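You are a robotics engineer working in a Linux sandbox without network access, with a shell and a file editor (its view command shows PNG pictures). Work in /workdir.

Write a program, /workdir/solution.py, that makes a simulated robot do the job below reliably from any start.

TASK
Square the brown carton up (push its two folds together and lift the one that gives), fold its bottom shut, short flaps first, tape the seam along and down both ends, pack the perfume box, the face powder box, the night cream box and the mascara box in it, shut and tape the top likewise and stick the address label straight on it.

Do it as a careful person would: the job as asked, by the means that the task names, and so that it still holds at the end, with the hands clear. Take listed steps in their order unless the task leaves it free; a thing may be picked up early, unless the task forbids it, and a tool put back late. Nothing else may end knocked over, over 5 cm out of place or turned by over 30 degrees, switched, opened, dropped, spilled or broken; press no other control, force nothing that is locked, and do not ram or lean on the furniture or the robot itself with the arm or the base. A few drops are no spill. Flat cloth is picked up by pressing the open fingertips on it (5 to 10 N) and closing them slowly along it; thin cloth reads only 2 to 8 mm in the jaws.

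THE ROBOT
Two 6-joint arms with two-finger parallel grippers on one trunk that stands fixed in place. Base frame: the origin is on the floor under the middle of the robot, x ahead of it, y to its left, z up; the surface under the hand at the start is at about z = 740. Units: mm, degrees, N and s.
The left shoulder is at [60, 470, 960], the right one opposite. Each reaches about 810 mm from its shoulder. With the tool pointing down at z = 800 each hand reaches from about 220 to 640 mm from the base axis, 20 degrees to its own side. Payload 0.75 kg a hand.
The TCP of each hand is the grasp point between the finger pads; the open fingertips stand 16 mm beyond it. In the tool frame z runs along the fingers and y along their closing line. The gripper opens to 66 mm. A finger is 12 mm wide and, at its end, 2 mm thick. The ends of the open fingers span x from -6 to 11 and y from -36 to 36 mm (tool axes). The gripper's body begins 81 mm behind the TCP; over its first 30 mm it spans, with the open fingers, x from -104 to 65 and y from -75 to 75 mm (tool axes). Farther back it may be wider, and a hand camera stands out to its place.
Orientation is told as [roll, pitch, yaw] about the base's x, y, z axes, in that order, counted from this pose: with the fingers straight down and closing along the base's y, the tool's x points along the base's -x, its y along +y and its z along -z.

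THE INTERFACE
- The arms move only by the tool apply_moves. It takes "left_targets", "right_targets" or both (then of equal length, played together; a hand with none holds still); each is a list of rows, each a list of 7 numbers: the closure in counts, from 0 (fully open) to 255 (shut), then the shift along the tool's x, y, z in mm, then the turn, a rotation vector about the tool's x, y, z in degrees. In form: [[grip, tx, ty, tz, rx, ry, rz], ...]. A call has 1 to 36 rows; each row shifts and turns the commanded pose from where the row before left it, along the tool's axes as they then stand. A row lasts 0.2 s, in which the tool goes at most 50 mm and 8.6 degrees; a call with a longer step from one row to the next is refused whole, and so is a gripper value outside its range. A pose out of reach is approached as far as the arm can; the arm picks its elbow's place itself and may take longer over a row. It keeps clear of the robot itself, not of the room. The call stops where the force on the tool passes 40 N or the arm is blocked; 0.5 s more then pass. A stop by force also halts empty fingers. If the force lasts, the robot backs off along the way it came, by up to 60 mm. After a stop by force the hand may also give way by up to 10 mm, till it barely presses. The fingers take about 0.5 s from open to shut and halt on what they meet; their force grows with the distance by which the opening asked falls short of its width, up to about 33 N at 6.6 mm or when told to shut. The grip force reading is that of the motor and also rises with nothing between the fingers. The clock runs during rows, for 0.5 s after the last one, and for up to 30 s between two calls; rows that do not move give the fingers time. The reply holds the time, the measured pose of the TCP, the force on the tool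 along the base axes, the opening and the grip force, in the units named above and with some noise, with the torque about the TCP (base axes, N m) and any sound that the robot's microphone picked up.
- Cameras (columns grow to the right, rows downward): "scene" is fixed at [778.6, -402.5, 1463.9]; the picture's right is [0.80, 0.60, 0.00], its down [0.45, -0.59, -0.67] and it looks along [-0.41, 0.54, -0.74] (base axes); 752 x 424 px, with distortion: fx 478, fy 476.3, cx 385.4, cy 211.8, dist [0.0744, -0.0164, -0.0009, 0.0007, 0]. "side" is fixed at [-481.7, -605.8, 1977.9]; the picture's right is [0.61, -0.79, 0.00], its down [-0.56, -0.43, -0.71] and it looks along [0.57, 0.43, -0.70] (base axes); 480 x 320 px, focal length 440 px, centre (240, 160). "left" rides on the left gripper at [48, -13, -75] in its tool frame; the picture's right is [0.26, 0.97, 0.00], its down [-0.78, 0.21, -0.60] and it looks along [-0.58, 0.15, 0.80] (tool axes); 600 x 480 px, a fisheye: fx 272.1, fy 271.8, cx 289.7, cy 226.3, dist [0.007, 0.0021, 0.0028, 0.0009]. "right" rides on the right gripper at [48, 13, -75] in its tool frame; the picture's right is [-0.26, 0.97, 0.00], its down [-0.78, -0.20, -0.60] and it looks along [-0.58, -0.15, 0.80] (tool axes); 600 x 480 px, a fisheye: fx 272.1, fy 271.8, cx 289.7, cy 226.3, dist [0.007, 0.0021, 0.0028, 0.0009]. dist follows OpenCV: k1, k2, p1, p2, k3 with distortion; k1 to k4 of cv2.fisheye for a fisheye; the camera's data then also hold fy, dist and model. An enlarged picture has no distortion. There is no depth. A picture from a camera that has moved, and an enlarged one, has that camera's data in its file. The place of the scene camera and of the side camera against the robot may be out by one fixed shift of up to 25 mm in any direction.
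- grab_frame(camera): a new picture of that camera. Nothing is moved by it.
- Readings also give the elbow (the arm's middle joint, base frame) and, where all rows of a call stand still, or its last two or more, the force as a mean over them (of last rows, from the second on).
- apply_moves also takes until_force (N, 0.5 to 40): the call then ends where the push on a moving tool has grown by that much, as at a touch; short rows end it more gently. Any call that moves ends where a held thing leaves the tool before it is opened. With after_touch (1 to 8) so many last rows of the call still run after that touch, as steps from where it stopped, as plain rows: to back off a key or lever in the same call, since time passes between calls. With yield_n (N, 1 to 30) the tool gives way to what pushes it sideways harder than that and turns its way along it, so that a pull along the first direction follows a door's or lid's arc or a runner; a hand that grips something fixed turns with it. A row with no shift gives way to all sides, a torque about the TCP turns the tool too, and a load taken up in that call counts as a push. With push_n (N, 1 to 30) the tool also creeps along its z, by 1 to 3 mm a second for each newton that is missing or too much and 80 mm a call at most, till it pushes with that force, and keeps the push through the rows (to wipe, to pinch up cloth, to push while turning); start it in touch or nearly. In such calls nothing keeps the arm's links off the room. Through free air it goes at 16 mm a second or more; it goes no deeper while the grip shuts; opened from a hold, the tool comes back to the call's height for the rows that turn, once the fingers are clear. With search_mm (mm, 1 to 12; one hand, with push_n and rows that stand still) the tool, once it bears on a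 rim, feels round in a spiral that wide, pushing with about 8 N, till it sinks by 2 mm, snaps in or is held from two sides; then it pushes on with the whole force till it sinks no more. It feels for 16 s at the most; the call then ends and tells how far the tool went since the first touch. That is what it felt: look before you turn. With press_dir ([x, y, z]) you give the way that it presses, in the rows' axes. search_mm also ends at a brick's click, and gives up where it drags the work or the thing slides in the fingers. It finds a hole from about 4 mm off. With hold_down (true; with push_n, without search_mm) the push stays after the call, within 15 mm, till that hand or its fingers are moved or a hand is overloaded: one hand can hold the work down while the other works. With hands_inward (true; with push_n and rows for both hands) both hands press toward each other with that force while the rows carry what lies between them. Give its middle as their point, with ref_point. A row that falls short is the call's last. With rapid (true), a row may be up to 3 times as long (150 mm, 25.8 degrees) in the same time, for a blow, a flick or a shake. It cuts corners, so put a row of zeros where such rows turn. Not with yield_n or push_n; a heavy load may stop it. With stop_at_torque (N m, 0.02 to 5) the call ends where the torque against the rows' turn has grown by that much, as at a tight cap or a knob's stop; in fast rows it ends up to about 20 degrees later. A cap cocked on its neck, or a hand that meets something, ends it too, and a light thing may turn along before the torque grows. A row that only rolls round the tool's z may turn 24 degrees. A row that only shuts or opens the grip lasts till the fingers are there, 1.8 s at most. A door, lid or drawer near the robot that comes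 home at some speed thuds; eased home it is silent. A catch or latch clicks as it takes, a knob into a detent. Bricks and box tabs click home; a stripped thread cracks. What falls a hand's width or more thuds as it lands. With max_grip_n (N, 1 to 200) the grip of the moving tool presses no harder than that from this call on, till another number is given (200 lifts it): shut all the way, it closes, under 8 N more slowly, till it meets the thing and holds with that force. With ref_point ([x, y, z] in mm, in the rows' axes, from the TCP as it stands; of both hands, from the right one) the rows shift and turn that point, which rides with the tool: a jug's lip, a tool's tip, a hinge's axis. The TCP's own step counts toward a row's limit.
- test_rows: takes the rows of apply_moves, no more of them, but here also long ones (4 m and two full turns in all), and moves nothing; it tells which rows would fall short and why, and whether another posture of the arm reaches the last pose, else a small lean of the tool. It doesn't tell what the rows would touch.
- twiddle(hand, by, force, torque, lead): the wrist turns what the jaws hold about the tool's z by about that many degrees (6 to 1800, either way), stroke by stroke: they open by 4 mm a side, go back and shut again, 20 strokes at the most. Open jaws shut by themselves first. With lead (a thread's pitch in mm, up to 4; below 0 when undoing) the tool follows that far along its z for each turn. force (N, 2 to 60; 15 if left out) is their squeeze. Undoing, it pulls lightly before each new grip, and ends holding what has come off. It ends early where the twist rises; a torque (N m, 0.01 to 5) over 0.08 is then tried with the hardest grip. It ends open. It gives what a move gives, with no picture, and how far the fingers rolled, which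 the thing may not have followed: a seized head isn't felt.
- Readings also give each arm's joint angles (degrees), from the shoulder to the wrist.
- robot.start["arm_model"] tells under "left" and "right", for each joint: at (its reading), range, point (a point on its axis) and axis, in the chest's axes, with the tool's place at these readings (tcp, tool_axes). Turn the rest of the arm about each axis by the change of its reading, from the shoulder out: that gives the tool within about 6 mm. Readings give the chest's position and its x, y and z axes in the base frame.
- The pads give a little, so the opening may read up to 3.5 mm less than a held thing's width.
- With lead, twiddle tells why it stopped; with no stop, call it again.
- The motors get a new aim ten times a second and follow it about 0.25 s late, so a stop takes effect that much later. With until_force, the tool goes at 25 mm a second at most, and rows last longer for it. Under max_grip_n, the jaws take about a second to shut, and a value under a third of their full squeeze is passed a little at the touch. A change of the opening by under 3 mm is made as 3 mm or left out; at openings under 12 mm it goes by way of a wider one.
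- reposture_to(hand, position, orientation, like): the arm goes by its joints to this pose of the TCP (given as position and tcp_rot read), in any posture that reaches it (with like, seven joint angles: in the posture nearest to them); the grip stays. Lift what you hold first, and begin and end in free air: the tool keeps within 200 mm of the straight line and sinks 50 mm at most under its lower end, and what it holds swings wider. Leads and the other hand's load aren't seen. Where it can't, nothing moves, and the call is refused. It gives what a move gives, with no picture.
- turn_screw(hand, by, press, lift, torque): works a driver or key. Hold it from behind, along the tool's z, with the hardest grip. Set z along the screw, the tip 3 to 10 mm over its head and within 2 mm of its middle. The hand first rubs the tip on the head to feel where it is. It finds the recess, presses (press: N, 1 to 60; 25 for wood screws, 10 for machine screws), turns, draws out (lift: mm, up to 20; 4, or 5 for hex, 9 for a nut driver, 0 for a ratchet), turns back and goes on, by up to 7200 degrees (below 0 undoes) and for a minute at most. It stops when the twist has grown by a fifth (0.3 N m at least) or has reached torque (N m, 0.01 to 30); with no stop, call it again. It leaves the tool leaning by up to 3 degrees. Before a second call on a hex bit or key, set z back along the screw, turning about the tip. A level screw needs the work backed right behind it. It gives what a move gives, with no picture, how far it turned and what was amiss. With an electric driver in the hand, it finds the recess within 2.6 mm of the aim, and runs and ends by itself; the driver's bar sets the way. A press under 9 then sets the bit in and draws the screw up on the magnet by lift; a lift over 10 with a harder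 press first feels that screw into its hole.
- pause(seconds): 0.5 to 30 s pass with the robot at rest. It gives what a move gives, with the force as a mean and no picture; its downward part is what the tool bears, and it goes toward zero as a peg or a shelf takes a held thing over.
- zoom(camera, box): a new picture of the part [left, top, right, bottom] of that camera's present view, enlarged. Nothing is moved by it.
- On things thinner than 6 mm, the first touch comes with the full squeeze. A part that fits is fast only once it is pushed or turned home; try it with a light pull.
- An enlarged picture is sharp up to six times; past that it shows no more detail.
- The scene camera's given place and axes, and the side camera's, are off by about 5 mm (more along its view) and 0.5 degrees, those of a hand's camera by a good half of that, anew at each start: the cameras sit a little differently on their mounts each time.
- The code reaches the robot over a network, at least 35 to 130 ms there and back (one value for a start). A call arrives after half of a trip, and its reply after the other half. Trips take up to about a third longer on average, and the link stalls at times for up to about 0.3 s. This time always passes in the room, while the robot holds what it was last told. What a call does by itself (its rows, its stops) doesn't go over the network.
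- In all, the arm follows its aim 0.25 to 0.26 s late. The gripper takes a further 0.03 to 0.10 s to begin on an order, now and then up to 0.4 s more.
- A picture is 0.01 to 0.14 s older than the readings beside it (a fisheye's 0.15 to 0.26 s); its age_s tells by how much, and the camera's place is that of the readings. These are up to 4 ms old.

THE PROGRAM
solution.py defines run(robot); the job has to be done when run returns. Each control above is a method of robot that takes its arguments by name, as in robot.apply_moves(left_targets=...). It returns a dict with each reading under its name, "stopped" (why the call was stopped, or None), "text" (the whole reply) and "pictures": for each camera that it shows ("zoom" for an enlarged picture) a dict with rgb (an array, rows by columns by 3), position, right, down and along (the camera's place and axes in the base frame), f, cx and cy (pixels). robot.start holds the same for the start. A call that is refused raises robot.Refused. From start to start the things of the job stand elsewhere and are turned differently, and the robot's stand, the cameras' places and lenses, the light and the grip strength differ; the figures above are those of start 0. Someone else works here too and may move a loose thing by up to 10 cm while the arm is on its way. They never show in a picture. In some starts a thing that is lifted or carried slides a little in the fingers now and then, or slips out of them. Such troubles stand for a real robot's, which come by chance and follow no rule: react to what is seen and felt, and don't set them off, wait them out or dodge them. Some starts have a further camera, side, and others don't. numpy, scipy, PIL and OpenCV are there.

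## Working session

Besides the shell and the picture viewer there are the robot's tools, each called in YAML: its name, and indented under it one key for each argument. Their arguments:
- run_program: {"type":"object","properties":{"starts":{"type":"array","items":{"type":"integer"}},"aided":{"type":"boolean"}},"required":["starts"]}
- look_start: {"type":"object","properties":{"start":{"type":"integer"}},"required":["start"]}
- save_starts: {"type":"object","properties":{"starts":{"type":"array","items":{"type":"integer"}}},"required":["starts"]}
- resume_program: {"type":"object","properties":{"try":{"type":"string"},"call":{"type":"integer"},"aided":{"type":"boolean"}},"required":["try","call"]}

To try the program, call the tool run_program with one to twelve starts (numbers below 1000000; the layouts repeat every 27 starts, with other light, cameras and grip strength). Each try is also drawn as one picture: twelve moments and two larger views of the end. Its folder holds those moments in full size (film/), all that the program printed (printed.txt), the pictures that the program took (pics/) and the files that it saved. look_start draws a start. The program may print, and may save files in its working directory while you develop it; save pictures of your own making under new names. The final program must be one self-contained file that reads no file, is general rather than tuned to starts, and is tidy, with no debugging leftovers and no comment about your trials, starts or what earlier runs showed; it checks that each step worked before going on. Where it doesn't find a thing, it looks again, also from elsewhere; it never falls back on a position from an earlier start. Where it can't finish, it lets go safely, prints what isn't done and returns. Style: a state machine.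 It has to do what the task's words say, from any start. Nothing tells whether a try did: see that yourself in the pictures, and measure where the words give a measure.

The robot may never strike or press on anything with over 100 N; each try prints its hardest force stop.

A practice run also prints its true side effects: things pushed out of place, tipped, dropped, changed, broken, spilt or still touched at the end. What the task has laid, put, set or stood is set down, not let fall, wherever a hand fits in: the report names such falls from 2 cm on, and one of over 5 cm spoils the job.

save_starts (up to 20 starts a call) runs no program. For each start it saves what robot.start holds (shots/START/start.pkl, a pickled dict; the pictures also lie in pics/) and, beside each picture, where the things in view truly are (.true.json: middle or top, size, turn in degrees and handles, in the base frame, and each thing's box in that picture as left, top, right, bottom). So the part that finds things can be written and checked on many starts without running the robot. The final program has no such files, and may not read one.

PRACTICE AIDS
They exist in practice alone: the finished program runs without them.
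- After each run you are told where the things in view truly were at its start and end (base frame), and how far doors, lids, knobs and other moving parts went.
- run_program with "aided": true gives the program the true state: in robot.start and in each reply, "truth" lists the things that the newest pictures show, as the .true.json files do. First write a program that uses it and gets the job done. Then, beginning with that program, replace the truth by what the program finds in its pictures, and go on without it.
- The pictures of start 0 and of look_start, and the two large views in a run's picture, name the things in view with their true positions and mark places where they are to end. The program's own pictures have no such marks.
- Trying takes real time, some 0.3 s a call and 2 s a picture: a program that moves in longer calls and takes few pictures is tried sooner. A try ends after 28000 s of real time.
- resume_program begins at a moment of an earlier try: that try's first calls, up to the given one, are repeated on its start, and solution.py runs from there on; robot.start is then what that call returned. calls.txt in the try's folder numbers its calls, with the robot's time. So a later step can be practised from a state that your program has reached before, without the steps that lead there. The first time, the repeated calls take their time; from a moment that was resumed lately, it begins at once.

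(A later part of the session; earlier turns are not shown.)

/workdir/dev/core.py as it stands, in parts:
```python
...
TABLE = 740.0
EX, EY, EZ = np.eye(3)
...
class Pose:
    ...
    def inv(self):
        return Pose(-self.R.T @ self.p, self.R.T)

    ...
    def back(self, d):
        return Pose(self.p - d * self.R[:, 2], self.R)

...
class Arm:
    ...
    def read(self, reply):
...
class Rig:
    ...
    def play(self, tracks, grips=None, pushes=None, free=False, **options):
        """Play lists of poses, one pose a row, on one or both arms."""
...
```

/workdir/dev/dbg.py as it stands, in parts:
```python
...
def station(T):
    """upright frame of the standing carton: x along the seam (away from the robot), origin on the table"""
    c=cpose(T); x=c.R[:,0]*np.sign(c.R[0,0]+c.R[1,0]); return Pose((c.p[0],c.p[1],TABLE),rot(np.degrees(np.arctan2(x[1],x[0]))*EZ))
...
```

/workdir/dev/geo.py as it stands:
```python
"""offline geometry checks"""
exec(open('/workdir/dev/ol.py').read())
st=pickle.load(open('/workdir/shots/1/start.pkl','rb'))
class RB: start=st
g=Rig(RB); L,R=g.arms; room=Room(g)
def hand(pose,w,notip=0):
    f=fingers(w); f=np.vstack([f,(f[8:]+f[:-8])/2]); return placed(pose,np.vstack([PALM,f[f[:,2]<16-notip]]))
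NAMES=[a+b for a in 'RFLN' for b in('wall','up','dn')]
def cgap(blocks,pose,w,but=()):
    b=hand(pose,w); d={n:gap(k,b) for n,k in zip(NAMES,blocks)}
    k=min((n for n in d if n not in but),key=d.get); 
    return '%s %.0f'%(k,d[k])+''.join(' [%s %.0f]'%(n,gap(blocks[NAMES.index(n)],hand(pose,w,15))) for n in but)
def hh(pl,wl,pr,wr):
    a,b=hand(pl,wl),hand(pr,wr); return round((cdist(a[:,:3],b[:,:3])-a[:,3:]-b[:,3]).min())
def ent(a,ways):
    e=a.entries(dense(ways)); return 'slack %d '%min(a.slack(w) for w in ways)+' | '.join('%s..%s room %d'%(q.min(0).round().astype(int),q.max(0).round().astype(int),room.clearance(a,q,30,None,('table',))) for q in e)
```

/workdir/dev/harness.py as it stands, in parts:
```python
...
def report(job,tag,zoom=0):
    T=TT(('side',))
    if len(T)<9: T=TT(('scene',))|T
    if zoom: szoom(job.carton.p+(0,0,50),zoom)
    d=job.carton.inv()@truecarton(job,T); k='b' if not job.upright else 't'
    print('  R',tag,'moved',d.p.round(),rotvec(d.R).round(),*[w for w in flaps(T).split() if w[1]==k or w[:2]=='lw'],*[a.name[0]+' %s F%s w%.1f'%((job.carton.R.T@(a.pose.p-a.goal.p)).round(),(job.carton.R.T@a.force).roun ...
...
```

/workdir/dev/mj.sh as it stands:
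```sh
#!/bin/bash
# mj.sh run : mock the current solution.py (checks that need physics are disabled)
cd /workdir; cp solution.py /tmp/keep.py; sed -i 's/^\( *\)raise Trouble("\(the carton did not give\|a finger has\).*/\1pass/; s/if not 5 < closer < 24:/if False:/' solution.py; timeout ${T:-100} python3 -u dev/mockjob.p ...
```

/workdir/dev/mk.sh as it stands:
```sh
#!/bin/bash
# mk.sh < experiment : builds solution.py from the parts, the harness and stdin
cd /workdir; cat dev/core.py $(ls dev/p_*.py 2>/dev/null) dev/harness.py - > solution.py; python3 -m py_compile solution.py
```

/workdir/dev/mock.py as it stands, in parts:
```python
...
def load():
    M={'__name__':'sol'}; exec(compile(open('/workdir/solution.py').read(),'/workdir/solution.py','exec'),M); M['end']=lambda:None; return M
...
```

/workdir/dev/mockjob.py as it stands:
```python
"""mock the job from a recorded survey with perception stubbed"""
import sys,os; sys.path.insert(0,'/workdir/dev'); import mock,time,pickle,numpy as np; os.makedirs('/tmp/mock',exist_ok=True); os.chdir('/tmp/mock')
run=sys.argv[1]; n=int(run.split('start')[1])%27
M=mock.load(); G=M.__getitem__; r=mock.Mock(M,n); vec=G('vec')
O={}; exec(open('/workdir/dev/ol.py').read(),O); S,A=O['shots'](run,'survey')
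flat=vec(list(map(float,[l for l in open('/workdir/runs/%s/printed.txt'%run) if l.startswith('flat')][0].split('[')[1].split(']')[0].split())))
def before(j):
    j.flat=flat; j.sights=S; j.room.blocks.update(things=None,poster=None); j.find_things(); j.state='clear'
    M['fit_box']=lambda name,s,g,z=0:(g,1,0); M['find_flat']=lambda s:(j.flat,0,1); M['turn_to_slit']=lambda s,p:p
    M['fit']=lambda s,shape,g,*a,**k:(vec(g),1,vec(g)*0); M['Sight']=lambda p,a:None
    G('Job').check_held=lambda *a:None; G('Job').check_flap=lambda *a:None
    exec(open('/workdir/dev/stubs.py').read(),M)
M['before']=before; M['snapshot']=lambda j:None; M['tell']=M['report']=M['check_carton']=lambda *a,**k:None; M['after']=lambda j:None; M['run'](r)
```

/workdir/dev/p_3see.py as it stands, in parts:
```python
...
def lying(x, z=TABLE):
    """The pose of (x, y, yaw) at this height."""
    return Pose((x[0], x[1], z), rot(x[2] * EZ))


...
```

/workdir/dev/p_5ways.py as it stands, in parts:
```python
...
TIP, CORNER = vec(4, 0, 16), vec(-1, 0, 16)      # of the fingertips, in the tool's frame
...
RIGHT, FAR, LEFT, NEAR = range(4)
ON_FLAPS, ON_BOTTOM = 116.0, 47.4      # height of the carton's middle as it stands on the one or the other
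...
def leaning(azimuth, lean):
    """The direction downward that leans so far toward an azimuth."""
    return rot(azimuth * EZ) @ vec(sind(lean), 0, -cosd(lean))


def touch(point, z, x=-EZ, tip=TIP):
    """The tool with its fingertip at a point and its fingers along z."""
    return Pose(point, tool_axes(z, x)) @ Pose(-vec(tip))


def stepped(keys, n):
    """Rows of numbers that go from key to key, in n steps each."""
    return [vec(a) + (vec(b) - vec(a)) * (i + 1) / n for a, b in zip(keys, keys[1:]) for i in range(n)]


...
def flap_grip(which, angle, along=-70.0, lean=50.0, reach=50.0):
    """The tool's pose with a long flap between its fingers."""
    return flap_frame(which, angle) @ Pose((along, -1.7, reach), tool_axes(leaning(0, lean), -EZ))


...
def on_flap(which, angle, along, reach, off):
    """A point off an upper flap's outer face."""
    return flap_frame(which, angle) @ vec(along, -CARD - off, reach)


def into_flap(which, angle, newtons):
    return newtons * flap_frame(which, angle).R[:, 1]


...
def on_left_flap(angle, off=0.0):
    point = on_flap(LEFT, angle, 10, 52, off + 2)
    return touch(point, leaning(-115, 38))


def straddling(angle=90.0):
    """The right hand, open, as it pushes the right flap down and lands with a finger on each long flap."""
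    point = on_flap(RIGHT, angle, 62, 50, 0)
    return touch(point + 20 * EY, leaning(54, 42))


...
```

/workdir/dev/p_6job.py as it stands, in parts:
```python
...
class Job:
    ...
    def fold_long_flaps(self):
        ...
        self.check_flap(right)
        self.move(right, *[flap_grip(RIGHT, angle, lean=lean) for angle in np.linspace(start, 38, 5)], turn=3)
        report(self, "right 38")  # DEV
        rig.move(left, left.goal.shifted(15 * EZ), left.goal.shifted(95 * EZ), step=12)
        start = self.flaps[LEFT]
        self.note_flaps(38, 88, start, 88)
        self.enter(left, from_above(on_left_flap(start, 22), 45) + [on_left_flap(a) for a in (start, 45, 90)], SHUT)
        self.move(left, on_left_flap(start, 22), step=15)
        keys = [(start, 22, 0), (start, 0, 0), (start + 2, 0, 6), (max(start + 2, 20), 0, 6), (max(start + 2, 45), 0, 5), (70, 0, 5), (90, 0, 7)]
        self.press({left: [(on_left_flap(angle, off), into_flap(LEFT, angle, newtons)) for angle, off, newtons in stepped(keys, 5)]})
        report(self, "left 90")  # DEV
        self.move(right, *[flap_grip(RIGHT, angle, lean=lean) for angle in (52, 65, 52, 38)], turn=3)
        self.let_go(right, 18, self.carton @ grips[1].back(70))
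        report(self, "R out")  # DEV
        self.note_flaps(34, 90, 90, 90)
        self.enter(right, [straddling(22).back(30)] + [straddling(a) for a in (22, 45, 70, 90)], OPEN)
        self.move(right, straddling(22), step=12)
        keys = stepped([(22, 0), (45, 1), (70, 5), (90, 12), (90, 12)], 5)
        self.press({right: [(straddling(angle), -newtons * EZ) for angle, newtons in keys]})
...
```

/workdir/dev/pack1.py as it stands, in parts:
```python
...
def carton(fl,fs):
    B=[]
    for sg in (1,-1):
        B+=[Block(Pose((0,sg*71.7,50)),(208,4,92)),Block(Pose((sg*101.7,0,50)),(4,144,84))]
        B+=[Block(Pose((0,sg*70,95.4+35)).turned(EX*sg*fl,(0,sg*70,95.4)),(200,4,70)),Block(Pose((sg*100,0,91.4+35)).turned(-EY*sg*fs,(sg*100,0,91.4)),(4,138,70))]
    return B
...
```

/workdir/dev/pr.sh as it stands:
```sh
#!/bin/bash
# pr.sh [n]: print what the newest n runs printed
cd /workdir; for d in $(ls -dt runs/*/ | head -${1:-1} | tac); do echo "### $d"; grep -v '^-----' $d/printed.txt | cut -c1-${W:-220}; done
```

resume_program:
  try: "094_start6"
  call: 375
  aided: true

```text
start 6: the program ran to its end; ended at 853 s after 94 calls; force stops 0; side effects: none; picture: runs/096_start6/film.png
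truly, at the start (base frame, mm): brown carton middle [414.0, 111.0, 742.0], turned -11.0 degrees; perfume box middle [448.0, 323.0, 757.0], turned 32.0 degrees; brown carton inside top [406.0, 72.0, 813.0], turned -11.0 degrees; face powder box middle [319.0, -188.0, 752.0], turned -19.0 degrees; night cream box middle [650.0, 291.0, 758.0], turned -28.0 degrees; mascara box middle [366.0, -92.0, 751.0], turned 139.0 degrees; address label middle [512.0, -186.0, 815.0], turned -61.0 degrees; brown carton left top flap middle [400.0, 193.0, 748.0], turned to 0.0 degrees (shut 90.0, open 0.0); brown carton front top flap middle [430.0, 191.0, 742.0], turned to 0.0 degrees (shut 90.0, open 0.0); brown carton left wall middle [385.0, 117.0, 748.0], turned to 2.0 degrees (shut 90.0, open 0.0); brown carton left bottom flap middle [369.0, 41.0, 748.0], turned to 0.0 degrees (shut 90.0, open 0.0); brown carton front bottom flap middle [398.0, 31.0, 742.0], turned to 0.0 degrees (shut 90.0, open 0.0); brown carton back top flap middle [567.0, 163.0, 751.0], turned to 0.0 degrees (shut 90.0, open 0.0); brown carton back wall middle [551.0, 83.0, 751.0], turned to 178.0 degrees (shut 90.0, open 0.0); brown carton back bottom flap middle [535.0, 4.0, 751.0], turned to 0.0 degrees (shut 90.0, open 0.0); red tape gun middle [507.0, 484.0, 769.0], turned 6.0 degrees
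truly, at the end (base frame, mm): brown carton middle [350.0, 65.0, 856.0], turned 176.0 degrees; perfume box middle [415.0, 573.0, 757.0], turned 65.0 degrees; brown carton inside top [345.0, -7.0, 896.0], turned 176.0 degrees; face powder box middle [310.0, 311.0, 752.0], turned 120.0 degrees; night cream box middle [388.0, 361.0, 758.0], turned 21.0 degrees; mascara box middle [312.0, 513.0, 751.0], turned -161.0 degrees; address label middle [512.0, -187.0, 815.0], turned -61.0 degrees; brown carton front bottom flap middle [350.0, 64.0, 938.0], turned to 1.4 degrees (shut 90.0, open 0.0); brown carton right bottom flap middle [277.0, -3.0, 901.0], turned to 86.2 degrees (shut 90.0, open 0.0); brown carton back bottom flap middle [337.0, -64.0, 935.0], turned to 22.9 degrees (shut 90.0, open 0.0); brown carton right wall middle [242.0, 0.0, 856.0], turned to 88.2 degrees (shut 90.0, open 0.0); brown carton left bottom flap middle [410.0, -10.0, 905.0], turned to 78.4 degrees (shut 90.0, open 0.0); brown carton back wall middle [337.0, -78.0, 856.0], turned to 91.8 degrees (shut 90.0, open 0.0); brown carton left wall middle [445.0, -13.0, 856.0], turned to 88.2 degrees (shut 90.0, open 0.0); brown carton front top flap middle [350.0, 64.0, 775.0], turned to 0.9 degrees (shut 90.0, open 0.0); brown carton right top flap middle [242.0, 0.0, 779.0], turned to 0.2 degrees (shut 90.0, open 0.0)
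truly, parts that move: brown carton left top flap turns from 90 (shut) to 0 (open) degrees: 0 at the start, 0 to 0.3 on the way, 0.3 at the end; brown carton front top flap turns from 90 (shut) to 0 (open) degrees: 0 at the start, -3 to 0.9 on the way, 0.9 at the end; brown carton left wall turns from 90 (shut) to 0 (open) degrees: 2 at the start, 2 to 89 on the way, 88.2 at the end; brown carton left bottom flap turns from 90 (shut) to 0 (open) degrees: 0 at the start, 0 to 91.3 on the way, 78.4 at the end; brown carton front bottom flap turns from 90 (shut) to 0 (open) degrees: 0 at the start, -1.5 to 1.8 on the way, 1.4 at the end; brown carton back top flap turns from 90 (shut) to 0 (open) degrees: 0 at the start, 0 to 1.4 on the way, 1.4 at the end; brown carton back wall turns from 90 (shut) to 0 (open) degrees: 178 at the start, 91 to 178 on the way, 91.8 at the end; brown carton back bottom flap turns from 90 (shut) to 0 (open) degrees: 0 at the start, -1.9 to 48 on the way, 22.9 at the end
ution.py", line 341, in move
    self.play({arm: sample(arm.goal, ways, step, turn)}, {arm: grip}, {arm: push}, **options)
  File "solution.py", line 328, in play
    self.regain(stopped, *self.arms)
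  File "solution.py", line 338, in regain
    raise Stopped(why)
<run_path>.Stopped: stopped in row 4 (right hand): the held thing left the tool; the commanded pose is now the measured one
 call 467
------------------------------------------------------------------------------------------------------------------------------------------------------------------------------------------------------------------------------------------------------------------------------------------------------------------------------------------------------------------------------------------------------------------------------------------------------------------------------------------------------------------------------------------------------------------------------------------------------------------------------------------------------------------------------------------------------------------------------------------------------------------------------------------------------------------------------------------------------------------------------------------------------------------------------------------------------------------------------------------------------------------------------------------------------------------------------------------------------------------------------------------------------------------------------------------------------------------------------------------------------------------------------------------------------------------------------------------------------------------------------------------------------------------------------------------------------------------------------------------------------------------------------------------------------------------------------------------------------------------------------------------------------------------------------------------------------------------------------------------------------------------------------------------------------------------------------------------------------------------------------------------------------------------------------------------------------------------------------------------------------------------------------------------------------------------------------------------------------------------------------------------------------------------------------------
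```

```bash
cd /workdir; W=200 dev/pr.sh
```

```text
### runs/096_start6/
restored (np.float64(0.6437366801642057), '/workdir/runs/094_start6/snap_373.key', 373, 683.9)
== crease_flaps (call 373, 684 s)
   carton [388.   91.   28.3  84.6  -0.8   0.5  -1.1  -0.3] 0.93 [0.4 0.2 0.2 0.3 0.9 0.7 0.7 1.2]
  true-seen [5.9 3.6 1.8] [-1.6  0.8 -1.9] fb=0 lb=0
   enter left 0 [ 37.  27.  63.   5.  78. -26.] [ 44.  21.  74. -10.  69. -17.] 209
   flap 2.3
  R creased moved [ 4. -3.  0.] [ 0. -0.  2.] bb=-1 fb=0 lb=14 lw=85 rb=0 l [ 1.  1. -1.] F[-2.  6. -1.] w2.3
   enter left 0 [61. 17. 79. -0. 72. -1.] [ 51.  18.  78.  16.  74. -12.] 142
   flap 2.3
  R creased moved [ 7. -5.  0.] [-0.  0.  3.] bb=-1 fb=0 lb=12 rb=14 l [ 3. -0. -1.] F[ 0. -6.  2.] w2.3
  T  [396.  91. 856.] hd 31.6 up -1.00 bb=-1 bw=95 fb=0 ft=0 lb=12 lw=85 rb=11 rt=0 rw=85
== fold_short_flaps (call 409, 741 s)
   carton [394.9  88.   33.3  85.   -1.1  12.7  -0.9  11.4] 0.92 [0.3 0.3 0.2 0.3 0.8 0.6 0.7 0.9]
  true-seen [5.6 3.3 1.8] [-1.6  0.8 -2.1] fb=0 lb=12
   enter left 0 [ 38.  24.  65.   3.  83. 162.] [ 46.  25.  86.   2.  62. 169.] 188
   enter right 0 [ 78.  16.  92. -50.  44.  73.] [ 72.  32.  87. -61.  34.  83.] 84
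  R short moved [1. 2. 0.] [ 0.  0. -2.] bb=-2 fb=-2 lb=90 lw=87 rb=86 l [ 4. -0.  0.] F[ 1. -2.  0.] w66.1 r [ 2. -3.  5.] F[3. 2. 0.] w0.0
  R slid moved [-0.  3.  0.] [ 0.  0. -2.] bb=-2 fb=-2 lb=90 lw=87 rb=86 l [ 3. -0.  1.] F[ 2. -8.  5.] w65.9 r [ 2. -3.  5.] F[ 4.  3. -2.] w0.0
  R R off moved [0. 3. 0.] [ 0. -0. -2.] bb=-2 fb=-2 lb=90 lw=87 rb=86 l [ 3. -0.  1.] F[ 3. -7.  4.] w65.9 r [-0. -2. -0.] F[ 4.  3. -2.] w0.0
  T  [393.  91. 856.] hd 31.8 up -1.00 bb=-2 bw=93 fb=-2 ft=1 lb=90 lt=0 lw=87 rb=86 rw=87
== fold_long_flaps (call 443, 802 s)
   enter right 0 [ 67.   8. 106. -53.  31.  72.] [ 86.  44.  74. -76.  83.  46.] 50
   flap 2.3
  R right 38 moved [-4.  1.  1.] [ 0. -1. -2.] bb=34 fb=-2 lb=91 lw=89 rb=86 l [-2. -0.  0.] F[ 1. -6.  2.] w66.1 r [-1. -2.  4.] F[-2. -3.  3.] w2.5
   enter left 0 [ 35.  -7. 115.  36.  50. -65.] [ 39.  14. 108.  44.  37. -73.] 171
  R left 90 moved [ 13. -53.   1.] [-1.  0. -8.] bb=39 fb=2 lb=84 lw=89 rb=87 l [ 9.  8. -9.] F[ 2. 14. 10.] w0.0 r [ 13. -44.   2.] F[ -3. -12.   2.] w2.5
  R R out moved [-54. -51.  14.] [-13.   4. -37.] bb=33 fb=2 lb=82 lw=88 rb=87 l [ -3.   6. -13.] F[-0.  2.  2.] w0.0 r [ 1. -7. -1.] F[ 5.  4. -2.] w19.1
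fold_long_flaps: the right arm does not reach [446. 114. 921.]
   [466 stop: stopped in row 4 (right hand): the held thing left the tool; the comma]
e()
  File "solution.py", line 1510, in advance
    self.back_off()
  File "solution.py", line 1522, in back_off
    self.rig.move(arm, arm.pose.back(35), arm.pose.back(35).shifted(40 * EZ), step=15)
  File "solution.py", line 341, in move
    self.play({arm: sample(arm.goal, ways, step, turn)}, {arm: grip}, {arm: push}, **options)
  File "solution.py", line 328, in play
    self.regain(stopped, *self.arms)
  File "solution.py", line 338, in regain
    raise Stopped(why)
<run_path>.Stopped: stopped in row 4 (right hand): the held thing left the tool; the commanded pose is now the measured one
 call 467
```

```bash
cd /workdir; cat > dev/rp.sh <<'E'
#!/bin/bash
# rp.sh RUN : resume points (state -> call number)
cd /workdir/runs/$1*/; python3 - <<'P'
import glob,pickle,re
import numpy as np
L=[l for l in open('calls.txt')]
for f in sorted(glob.glob('snap_*.key')):
    n,t,state,*_=pickle.load(open(f,'rb'))
    c=[l.split()[0] for l in L if 'pause' in l and any(abs(float(x)-t)<.06 for x in re.findall(r'\d+\.\d+',l)[:1])]
    print(state,c,end='; ')
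print()
P
E
chmod +x dev/rp.sh; dev/rp.sh 096; tail -2 runs/096_start6/calls.txt | cut -c1-200
cat > /tmp/g2.py <<'E'
exec(open('/workdir/dev/geo.py').read())
for al in (10,30,45,60):
  lf=lambda a,off=0: touch(on_flap(LEFT,a,al,52,off+2),leaning(-115,38))
  print(al,[[hh(lf(a),0,flap_grip(RIGHT,r,lean=le),3) for a,r in ((0,38),(45,38),(90,38),(90,65))]+[hh(lf(90),0,flap_grip(RIGHT,38,lean=le).back(70),18)] for le in (50,60)],[hh(lf(90),0,straddling(a),66) for a in (22,90)], ent(L,[lying((389,80,26),TABLE+ON_FLAPS)@lf(a) for a in (0,90)]))
E
python3 /tmp/g2.py
```

```text
fold_short_flaps ['409']; fold_long_flaps ['443']; 
468 851.2 s apply_moves
469 852.6 s pause
10 [[73, 41, 48, 27, 92], [88, 59, 64, 48, 108]] [40, 7] slack 190 [ 35   3 105  42  42 -80]..[ 39  16 113  45  48 -79] room 174 | [  35    3  105 -138  -48  100]..[  39   16  113 -135  -42  101] room 174
30 [[58, 34, 33, 10, 75], [79, 45, 50, 30, 93]] [41, 13] slack 198 [ 38   1 107  42  40 -78]..[ 41  14 115  45  46 -76] room 162 | [  38    1  107 -138  -46  102]..[  41   14  115 -135  -40  104] room 162
45 [[50, 28, 21, 3, 63], [67, 39, 41, 17, 81]] [38, 17] slack 203 [ 40   0 108  41  39 -76]..[ 43  14 116  45  45 -74] room 154 | [  40    0  108 -139  -45  104]..[  43   13  116 -135  -39  106] room 154
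60 [[44, 16, 12, 2, 50], [57, 32, 27, 7, 69]] [37, 19] slack 208 [ 42  -1 109  41  37 -75]..[ 46  13 117  44  43 -72] room 147 | [  42   -1  109 -139  -43  105]..[  46   13  117 -136  -37  108] room 147
```

```bash
cd /workdir; python3 - <<'E'
p='dev/p_5ways.py'; s=open(p).read()
s=s.replace("point = on_flap(LEFT, angle, 10, 52, off + 2)","point = on_flap(LEFT, angle, 20, 52, off + 2)")
open(p,'w').write(s)
p='dev/p_6job.py'; s=open(p).read()
old=s[s.index("        keys = [(start, 22, 0), (start, 0, 0), (start + 2, 0, 6), (max"):s.index('        report(self, "left 90")')]
new='''        keys = stepped([(start, 22, 0), (start, 0, 0), *[(max(a, start), 0, n) for a, n in ((3, 9), (20, 8), (45, 6), (70, 5), (90, 7))]], 5)
        tips, forces = zip(*[(on_left_flap(angle, off), into_flap(LEFT, angle, newtons)) for angle, off, newtons in keys])
        rig.play({left: [self.carton @ tip for tip in tips], right: [self.carton @ grips[1]]},
                 pushes={left: [(self.carton.R @ force, TIP) for force in forces],
                         right: [(self.carton.R @ (-force * EY), grips[1].inv() @ tip @ TIP) for tip, force in zip(tips, forces)]})
'''
s=s.replace(old,new)
open(p,'w').write(s)
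E
grep -n "left 90" -B8 -A3 dev/p_6job.py | cut -c1-170; (echo "END='take_gun'"; cat dev/std.txt) | dev/mk.sh; T=200 dev/mj.sh 073_start6 | tail -7
```

```text
421-        self.note_flaps(38, 88, start, 88)
422-        self.enter(left, from_above(on_left_flap(start, 22), 45) + [on_left_flap(a) for a in (start, 45, 90)], SHUT)
423-        self.move(left, on_left_flap(start, 22), step=15)
424-        keys = stepped([(start, 22, 0), (start, 0, 0), *[(max(a, start), 0, n) for a, n in ((3, 9), (20, 8), (45, 6), (70, 5), (90, 7))]], 5)
425-        tips, forces = zip(*[(on_left_flap(angle, off), into_flap(LEFT, angle, newtons)) for angle, off, newtons in keys])
426-        rig.play({left: [self.carton @ tip for tip in tips], right: [self.carton @ grips[1]]},
427-                 pushes={left: [(self.carton.R @ force, TIP) for force in forces],
428-                         right: [(self.carton.R @ (-force * EY), grips[1].inv() @ tip @ TIP) for tip, force in zip(tips, forces)]})
429:        report(self, "left 90")  # DEV
430-        self.move(right, *[flap_grip(RIGHT, angle, lean=lean) for angle in (52, 65, 52, 38)], turn=3)
431-        self.let_go(right, 18, self.carton @ grips[1].back(70))
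432-        report(self, "R out")  # DEV
   enter right 0 [ 82.  26.  75. -50.  58.  78.] [ 77.  40.  73. -56.  47.  85.] 74
== fold_long_flaps (call 247, 488 s)
   enter right 0 [ 75.  15.  97. -55.  47.  83.] [ 88.  60.  43. -72.  97.  34.] 46
   enter left 0 [ 30.  -7. 115.  39.  58. -79.] [ 37.  13. 110.  46.  44. -85.] 168
   enter right 0 [ 49.  43.  48.  24.  54. -38.] [ 53.  56.  37.  22.  51. -34.] 155
== end at take_gun (call 274, 562 s)
--------------------------------------------------------------------------------------------------------------------------------------------------------------------------------------------------------
```

resume_program:
  try: "096_start6"
  call: 443
  aided: true

```text
start 6: the program ran to its end; ended at 848 s after 24 calls; force stops 0; side effects: none; picture: runs/097_start6/film.png
truly, at the start (base frame, mm): brown carton middle [414.0, 111.0, 742.0], turned -11.0 degrees; perfume box middle [448.0, 323.0, 757.0], turned 32.0 degrees; brown carton inside top [406.0, 72.0, 813.0], turned -11.0 degrees; face powder box middle [319.0, -188.0, 752.0], turned -19.0 degrees; night cream box middle [650.0, 291.0, 758.0], turned -28.0 degrees; mascara box middle [366.0, -92.0, 751.0], turned 139.0 degrees; address label middle [512.0, -186.0, 815.0], turned -61.0 degrees; brown carton left top flap middle [400.0, 193.0, 748.0], turned to 0.0 degrees (shut 90.0, open 0.0); brown carton front top flap middle [430.0, 191.0, 742.0], turned to 0.0 degrees (shut 90.0, open 0.0); brown carton left wall middle [385.0, 117.0, 748.0], turned to 2.0 degrees (shut 90.0, open 0.0); brown carton left bottom flap middle [369.0, 41.0, 748.0], turned to 0.0 degrees (shut 90.0, open 0.0); brown carton front bottom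 flap middle [398.0, 31.0, 742.0], turned to 0.0 degrees (shut 90.0, open 0.0); brown carton back top flap middle [567.0, 163.0, 751.0], turned to 0.0 degrees (shut 90.0, open 0.0); brown carton back wall middle [551.0, 83.0, 751.0], turned to 178.0 degrees (shut 90.0, open 0.0); brown carton back bottom flap middle [535.0, 4.0, 751.0], turned to 0.0 degrees (shut 90.0, open 0.0); red tape gun middle [507.0, 484.0, 769.0], turned 6.0 degrees
truly, at the end (base frame, mm): brown carton middle [351.0, 148.0, 856.0], turned -149.0 degrees; perfume box middle [415.0, 573.0, 757.0], turned 65.0 degrees; brown carton inside top [388.0, 86.0, 896.0], turned -149.0 degrees; face powder box middle [310.0, 311.0, 752.0], turned 120.0 degrees; night cream box middle [388.0, 361.0, 758.0], turned 21.0 degrees; mascara box middle [312.0, 513.0, 751.0], turned -161.0 degrees; address label middle [512.0, -187.0, 815.0], turned -61.0 degrees; brown carton front bottom flap middle [365.0, 125.0, 926.0], turned to 48.5 degrees (shut 90.0, open 0.0); brown carton back bottom flap middle [417.0, 39.0, 934.0], turned to 28.1 degrees (shut 90.0, open 0.0); brown carton left bottom flap middle [445.0, 120.0, 900.0], turned to 86.5 degrees (shut 90.0, open 0.0); brown carton right bottom flap middle [331.0, 52.0, 900.0], turned to 86.6 degrees (shut 90.0, open 0.0); brown carton left wall middle [476.0, 139.0, 856.0], turned to 89.9 degrees (shut 90.0, open 0.0); brown carton right wall middle [301.0, 34.0, 856.0], turned to 89.9 degrees (shut 90.0, open 0.0); brown carton back wall middle [425.0, 25.0, 856.0], turned to 90.1 degrees (shut 90.0, open 0.0); brown carton front top flap middle [352.0, 147.0, 775.0], turned to 1.5 degrees (shut 90.0, open 0.0); brown carton left top flap middle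 [476.0, 139.0, 779.0], turned to 0.3 degrees (shut 90.0, open 0.0)
truly, parts that move: brown carton left top flap turns from 90 (shut) to 0 (open) degrees: 0 at the start, 0 to 0.3 on the way, 0.3 at the end; brown carton front top flap turns from 90 (shut) to 0 (open) degrees: 0 at the start, -2.3 to 1.5 on the way, 1.5 at the end; brown carton left wall turns from 90 (shut) to 0 (open) degrees: 2 at the start, 2 to 90.1 on the way, 89.9 at the end; brown carton left bottom flap turns from 90 (shut) to 0 (open) degrees: 0 at the start, 0 to 91.7 on the way, 86.5 at the end; brown carton front bottom flap turns from 90 (shut) to 0 (open) degrees: 0 at the start, -1.5 to 90.3 on the way, 48.5 at the end; brown carton back top flap turns from 90 (shut) to 0 (open) degrees: 0 at the start, 0 to 0.9 on the way, 0.6 at the end; brown carton back wall turns from 90 (shut) to 0 (open) degrees: 178 at the start, 89.9 to 178 on the way, 90.1 at the end; brown carton back bottom flap turns from 90 (shut) to 0 (open) degrees: 0 at the start, -1.9 to 38.1 on the way, 28.1 at the end
-0.  3. 11.] w0.0 r [-1. -4.  1.] F[-3. -2.  2.] w2.3
  R R out moved [-5. -4.  0.] [ 0.  0. -2.] bb=28 fb=90 lb=90 lw=90 rb=90 l [ 1.  2. -1.] F[ 0.  2. 11.] w0.0 r [-3. -1. -2.] F[ 4.  5. -2.] w18.4
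fold_long_flaps: the right arm does not reach [446. 114. 921.]
  T  [388.  87. 856.] hd 31.0 up -1.00 bb=28 bw=90 fb=48 ft=2 lb=86 lt=0 lw=90 rb=87 rw=90
== end at fold_long_flaps (call 465, 848 s)
------------------------------------------------------------------------------------------------------------------------------------------------------------------------------------------------------------------------------------------------------------------------------------------------------------------------------------------------------------------------------------------------------------------------------------------------------------------------------------------------------------------------------------------------------------------------------------------------------------------------------------------------------------------------------------------------------------------------------------------------------------------------------------------------------------------------------------------------------------------------------------------------------------------------------------------------------------------------------------------------------------------------------------------------------------------------------------------------------------------------------------------------------------------------------------------------------------------------------------------------------------------------------------------------------------------------------------------------------------------------------------------------------------------------------------------------------------------------------------------------------------------------------------------------------------------------------------------------------------------------------------------------------------------------------------------------------------------------------------------------------------------------------------------------------------------------------------------------------------------------------------------------------------------------------------------------------------------------------------------------------------------------------------------------------------------------------------------------------------------------------------------------------------------------------------
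```

```bash
cd /workdir; W=200 dev/pr.sh
```

```text
### runs/097_start6/
restored (np.float64(0.6215191713145749), '/workdir/runs/096_start6/snap_441.key', 441, 801.9)
== fold_long_flaps (call 441, 802 s)
   enter right 0 [ 67.   8. 106. -53.  31.  72.] [ 86.  44.  74. -76.  83.  46.] 50
   flap 2.3
  R right 38 moved [-4.  1.  1.] [ 0. -1. -1.] bb=34 fb=-2 lb=92 lw=89 rb=86 l [-2. -0.  0.] F[ 1. -6.  2.] w66.1 r [-2. -3.  3.] F[-2. -2.  2.] w2.5
   enter left 0 [ 37.  -7. 116.  35.  49. -63.] [ 41.  13. 108.  43.  36. -72.] 166
  R left 90 moved [-5. -4.  0.] [ 0.  0. -2.] bb=37 fb=90 lb=90 lw=90 rb=90 l [ 2.  2. -1.] F[-0.  3. 11.] w0.0 r [-1. -4.  1.] F[-3. -2.  2.] w2.3
  R R out moved [-5. -4.  0.] [ 0.  0. -2.] bb=28 fb=90 lb=90 lw=90 rb=90 l [ 1.  2. -1.] F[ 0.  2. 11.] w0.0 r [-3. -1. -2.] F[ 4.  5. -2.] w18.4
fold_long_flaps: the right arm does not reach [446. 114. 921.]
  T  [388.  87. 856.] hd 31.0 up -1.00 bb=28 bw=90 fb=48 ft=2 lb=86 lt=0 lw=90 rb=87 rw=90
== end at fold_long_flaps (call 465, 848 s)
```

```bash
cd /workdir
cat runs/064_start1/solution.py | awk '/^def run/{p=1} p' | head -70; echo ------; awk '/^def run/{p=1} p' runs/065_start1/solution.py | head -50; sed -n 140,270p dev/p_4scout.py
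```

```text
def run(robot):
  try:
    global HOLD
    g=mkrig(robot); L,R=g.arms; room=Room(g); HOLD=Pose((234.2,-32.8,0)).inv()@GRIP
    T=TT(g); S=station(T); szoom(g,S@(-104,0,140),45,'scene')
    HOLD=gunhold(g,T,'start'); carry_gun(room,L); RC=HOLD.inv().p
    st={'t':0}
    W=lambda s,z,a: S@gunp((s,st['t'],z),a,EX)@HOLD
    def to(s,z,a,f=(0,0),step=5,pic=0):
        why=g.move(L,W(s,z,a),step=step,turn=3,push=(S.R@(f[0],0,f[1]),RC)); T=TT(g,('scene',)); G=S.inv()@L.pose@HOLD.inv(); tr=trueroller(T,S)
        print(vec(s,z,a),vec(f),'read',G.p,round(np.degrees(np.arctan2(-G.R[2,0],-G.R[0,0])),1),'true',tr,'F',S.R.T@L.force,'w',L.width,(S.inv()@station(T).p)[:2],heard())
        if pic: szoom(g,L.pose@RC,45,pic)
        if why or abs(tr[1])>22: raise Trouble(why)
        return G.p
    P2=S@Pose((15,-61,166),tool_axes((0,sind(55),-cosd(55)),x=-EZ))@Pose(-TIP)
    g.move(R,R.pose.shifted((0,0,15)),step=5)
    g.move(R,P2.shifted(S.R@(25,-10,15)),P2.shifted((0,0,10)),step=15); g.move(R,P2,P2,step=5,push=((0,0,-18),TIP))
    D=3
    for s,a in ((-55,78),(-20,70),(15,60),(50,48),(80,35),(98,28)):
        p=to(s,178,a,(D,-6),7); D=np.clip(D+.2*(s-p[0]),0,9)
    for k in range(6):
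        p=to(114,176,26,(D,-5),4)
        if p[0]>111: break
        D+=1
    to(116,162,25,(-3,-3),4); to(116,156,25,(-8,-3),3); to(116,144,25,(-9,-4),3); to(116,130,25,(-9,-4),3); to(116,116,25,(-9,-4),3,'scene')
  finally: end()
------
def run(robot):
  try:
    global HOLD
    g=mkrig(robot); L,R=g.arms; room=Room(g); HOLD=Pose((234.2,-32.8,0)).inv()@GRIP
    T=TT(g); S=station(T)
    carry_gun(room,L); RC=HOLD.inv().p
    W=lambda s,z,a: S@gunp((s,0,z),a,EX)@HOLD
    def to(s,z,a,f=(0,0),step=5,pic=0):
        why=g.move(L,W(s,z,a),step=step,turn=3,push=(S.R@(f[0],0,f[1]),RC)); T=TT(g,('scene',)); G=S.inv()@L.pose@HOLD.inv(); tr=trueroller(T,S)
        print(vec(s,z,a),vec(f),'read',G.p,round(np.degrees(np.arctan2(-G.R[2,0],-G.R[0,0])),1),'true',tr,'F',S.R.T@L.force,'w',L.width,(S.inv()@station(T).p)[:2],heard())
        if pic: szoom(g,L.pose@RC,45,pic)
        return G.p
    to(116,140,25,(-9,-1),3); to(116,128,25,(-9,-1),3)
    for a in (35,42,48,54,60,66): to(116,128,a,(-5,-1),3)
    to(150,135,60); to(150,260,60,step=15)
    g.move(R,R.pose.shifted((0,0,20)),R.pose.shifted((0,-150,100)),step=15)
    szoom(g,S@(0,0,140),80,'scene'); szoom(g,S@(0,0,140),50,'side')
    P=lookp(R,S@(190,-190,270),S@(104,0,130),-EZ); room.blocks['c']=Block(S@Pose((0,0,83)),(210,150,166))
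    print(R.postures(P)); reach(room,R,[P,P.back(5)],but=()); zoomat(g,R,S@(104,0,130),90)
  finally: end()
    points = level(*area, 3.0, TABLE + size[2] / 2)
    votes = np.mean([s.shows(colour, points) for s in sights], 0)
    body = solid(sights, points) * (1 - solid(sights, points + (size[2] / 2 + 32) * EZ))
    for block in others:
        body *= block.distance(points * (1, 1, 0) + (0, 0, block.pose.p[2])) > 4
    score, best = body * (0.3 + np.minimum(2 * votes, 1)), (None, 0.0)
    for _ in range(3):
        guess, _ = scan(np.float32(score), area[0], 3.0, size[:2])
        place, share, _ = fit_box(name, sights, guess)
        inside = box_block(name, place).distance(points) < 0
        if votes[inside].sum() > 0.1 * inside.sum() and share > best[1]:
            best = place, share
        if best[1] > 0.75:
            break
        score[box_block(name, guess).distance(points) < 5] = 0
    return best


def fit_label(sights, guess, z=LABEL_Z, reaches=(8, 5, 3)):
    return fit(sights, lambda x: [Block(lying(x, z), LABEL)], guess, (8, 8, 10), "white", reaches, 3.0, "not white")


def feeder_block(label):
    return Block(lying(label, TABLE + 38) @ Pose((-66, 0, 0)), (110, 120, 76))


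def find_label(sights, area):
    """Search the pictures for the label that hangs over the feeder's edge."""
    points = level(*area, 3.0, LABEL_Z)
    white, dark = (np.mean([s.shows(colour, points) for s in sights], 0) for colour in ("white", "dark"))
    score = np.float32((white - 0.5 * dark) * solid(sights, points) * (1 - solid(sights, points + 45 * EZ)))
    best = None, 0.0
    for _ in range(4):
        guess, _ = scan(score, area[0], 3.0, LABEL[:2])
        score[Block(lying(guess, LABEL_Z), LABEL).distance(points) < 15] = 0
        place, share, _ = fit_label(sights, guess)
        for way in (place, place + (0, 0, 180)):
            body = feeder_block(way).pose @ level((-40, -45), (81, 91), 10.0, 10)
            if solid(sights, body, 2).mean() > 0.9 and share > best[1]:
                best = way, share
    return best


def gun_reds(pose):
    """The red parts of the tape gun: its rounded handle and the hub of its roll."""
    handle = [Block(pose @ Pose((4, 0, 0)), (128, *section)) for section in ((21.5, 23), (17, 31), (10, 34))]
    return handle + [Block(pose @ Pose((127, 27.2, 25), rot(a * EZ)), (75.6, 15, 0.5)) for a in np.arange(0, 180, 22.5)]


def gun_blocks(pose):
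    return [Block(pose @ Pose((4, 0, -6)), (130, 24, 46)), Block(pose @ Pose((127, 27, 0)), (108, 108, 58)),
            Block(pose @ Pose((205, -10, 0), rot(-45 * EZ)), (100, 45, 58))]


def fit_gun(sights, guess, reaches=(10, 6, 3)):
    return fit(sights, lambda x: gun_reds(lying(x, GUN_Z)), guess, (10, 10, 6), "red", reaches, 4.0, "not red")


def find_gun(sights, area):
    """Search the pictures for the red hub, then for the handle beside it."""
    def redness(points):
        votes = vec([s.shows("red", points) for s in sights]).sum(0)
        return np.float32(votes / (votes + 0.5 + 3 * sum(s.shows("table", points) for s in sights)))

    hub, _ = scan(redness(level(*area, 4.0, GUN_Z + 25)), area[0], 4.0, (64, 64), (0,))
    places = [place_of(lying((*hub[:2], yaw)) @ Pose((-127, -27, 0))) for yaw in range(0, 360, 3)]
    handle = level((-55, -6), (115, 13), 6.0, 5)
    return fit_gun(sights, max(places, key=lambda x: redness(lying(x, GUN_Z) @ handle).mean()))[:2]


class Scout:
    """Takes the hand cameras to where they see."""

    def __init__(self, rig, room):
        self.rig, self.room = rig, room

    def shot(self, arm):
        self.rig.note(self.rig.robot.pause(seconds=0.5))
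        return Sight(self.rig.robot.grab_frame(camera=arm.name)["pictures"][arm.name], arm)

    @staticmethod
    def looking(arm, target, distance, tilt, azimuth, roll):
        """The tool pose whose camera looks at the target past the fingertips; angles count toward the arm's own side."""
        away = rot(arm.side * azimuth * EZ) @ vec(sind(tilt), 0, cosd(tilt))
        back = rot(arm.side * roll * EZ) @ ((arm.points[1] - target) * (1, 1, 0))
        return Pose(target + distance * away, tool_axes(-away, x=back) @ rot(16 * EY)) @ Pose((-48, 13 * arm.side, 75))

    def look(self, arm, target, distance, tilt, azimuth, roll=0):
        """A picture of the target from about there, as a list; it is empty if the arm cannot get there."""
        other = self.room.partner(arm)
        for lean, swing, spin in sorted(product((0, 12, -12, 24), (0, 20, -20, 45, -45), (0, 30, -30, 70, -70)),
                                        key=lambda change: np.abs(change) @ (2, 1.5, 1)):
            for q in arm.postures(self.looking(arm, vec(target), distance, tilt + lean, azimuth + swing, roll + spin)):
                if 20 < q[4] < 120 and q[1] < 56 and np.abs(q[[3, 5]]).max() < 165 and self.room.clearance(arm, [q], 66, other) > 25:
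                    self.room.travel(arm, q, 0)
                    return [self.shot(arm)]
        return []

    def look_round(self, arms, target, views, distance=300):
        """Pictures of the target by these arms, one after the other, each of which ends parked."""
        sights = []
        self.park(*arms)
        for arm in arms:
            for view in views:
                sights += self.look(arm, target, distance, *view)
            self.park(arm)
        return sights

    def park(self, *arms):
        for arm in arms:
            if np.abs(arm.q_goal - PARK).max() > 5:
                self.room.travel(arm, PARK)

    def survey(self):
        """Pictures from all round the flat carton, and of the table to both sides."""
        self.park(*self.rig.arms)
        round_carton, beside, middle = [], [], None
        for arm in self.rig.arms:
            for x, y, *view in BESIDE[:5 if arm.side > 0 else 3]:
                beside += self.look(arm, (x, y * arm.side, TABLE), 340, *view)
            for x, y in ((440, 60), (520, 0), (400, 200)) if middle is None else ():
                found = [find_flat(s) for s in self.look(arm, (x, y * arm.side, TABLE), 340, 25, 110)]
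                if found and found[0][2] > 0.6:
                    middle = vec(*found[0][0][:2], TABLE)
                    break
            if middle is None:
                raise Trouble("the flat carton is not to be seen")
            for view in SURVEY:
                round_carton += self.look(arm, middle, 285, *view)
            self.park(arm)
        return round_carton, beside
```

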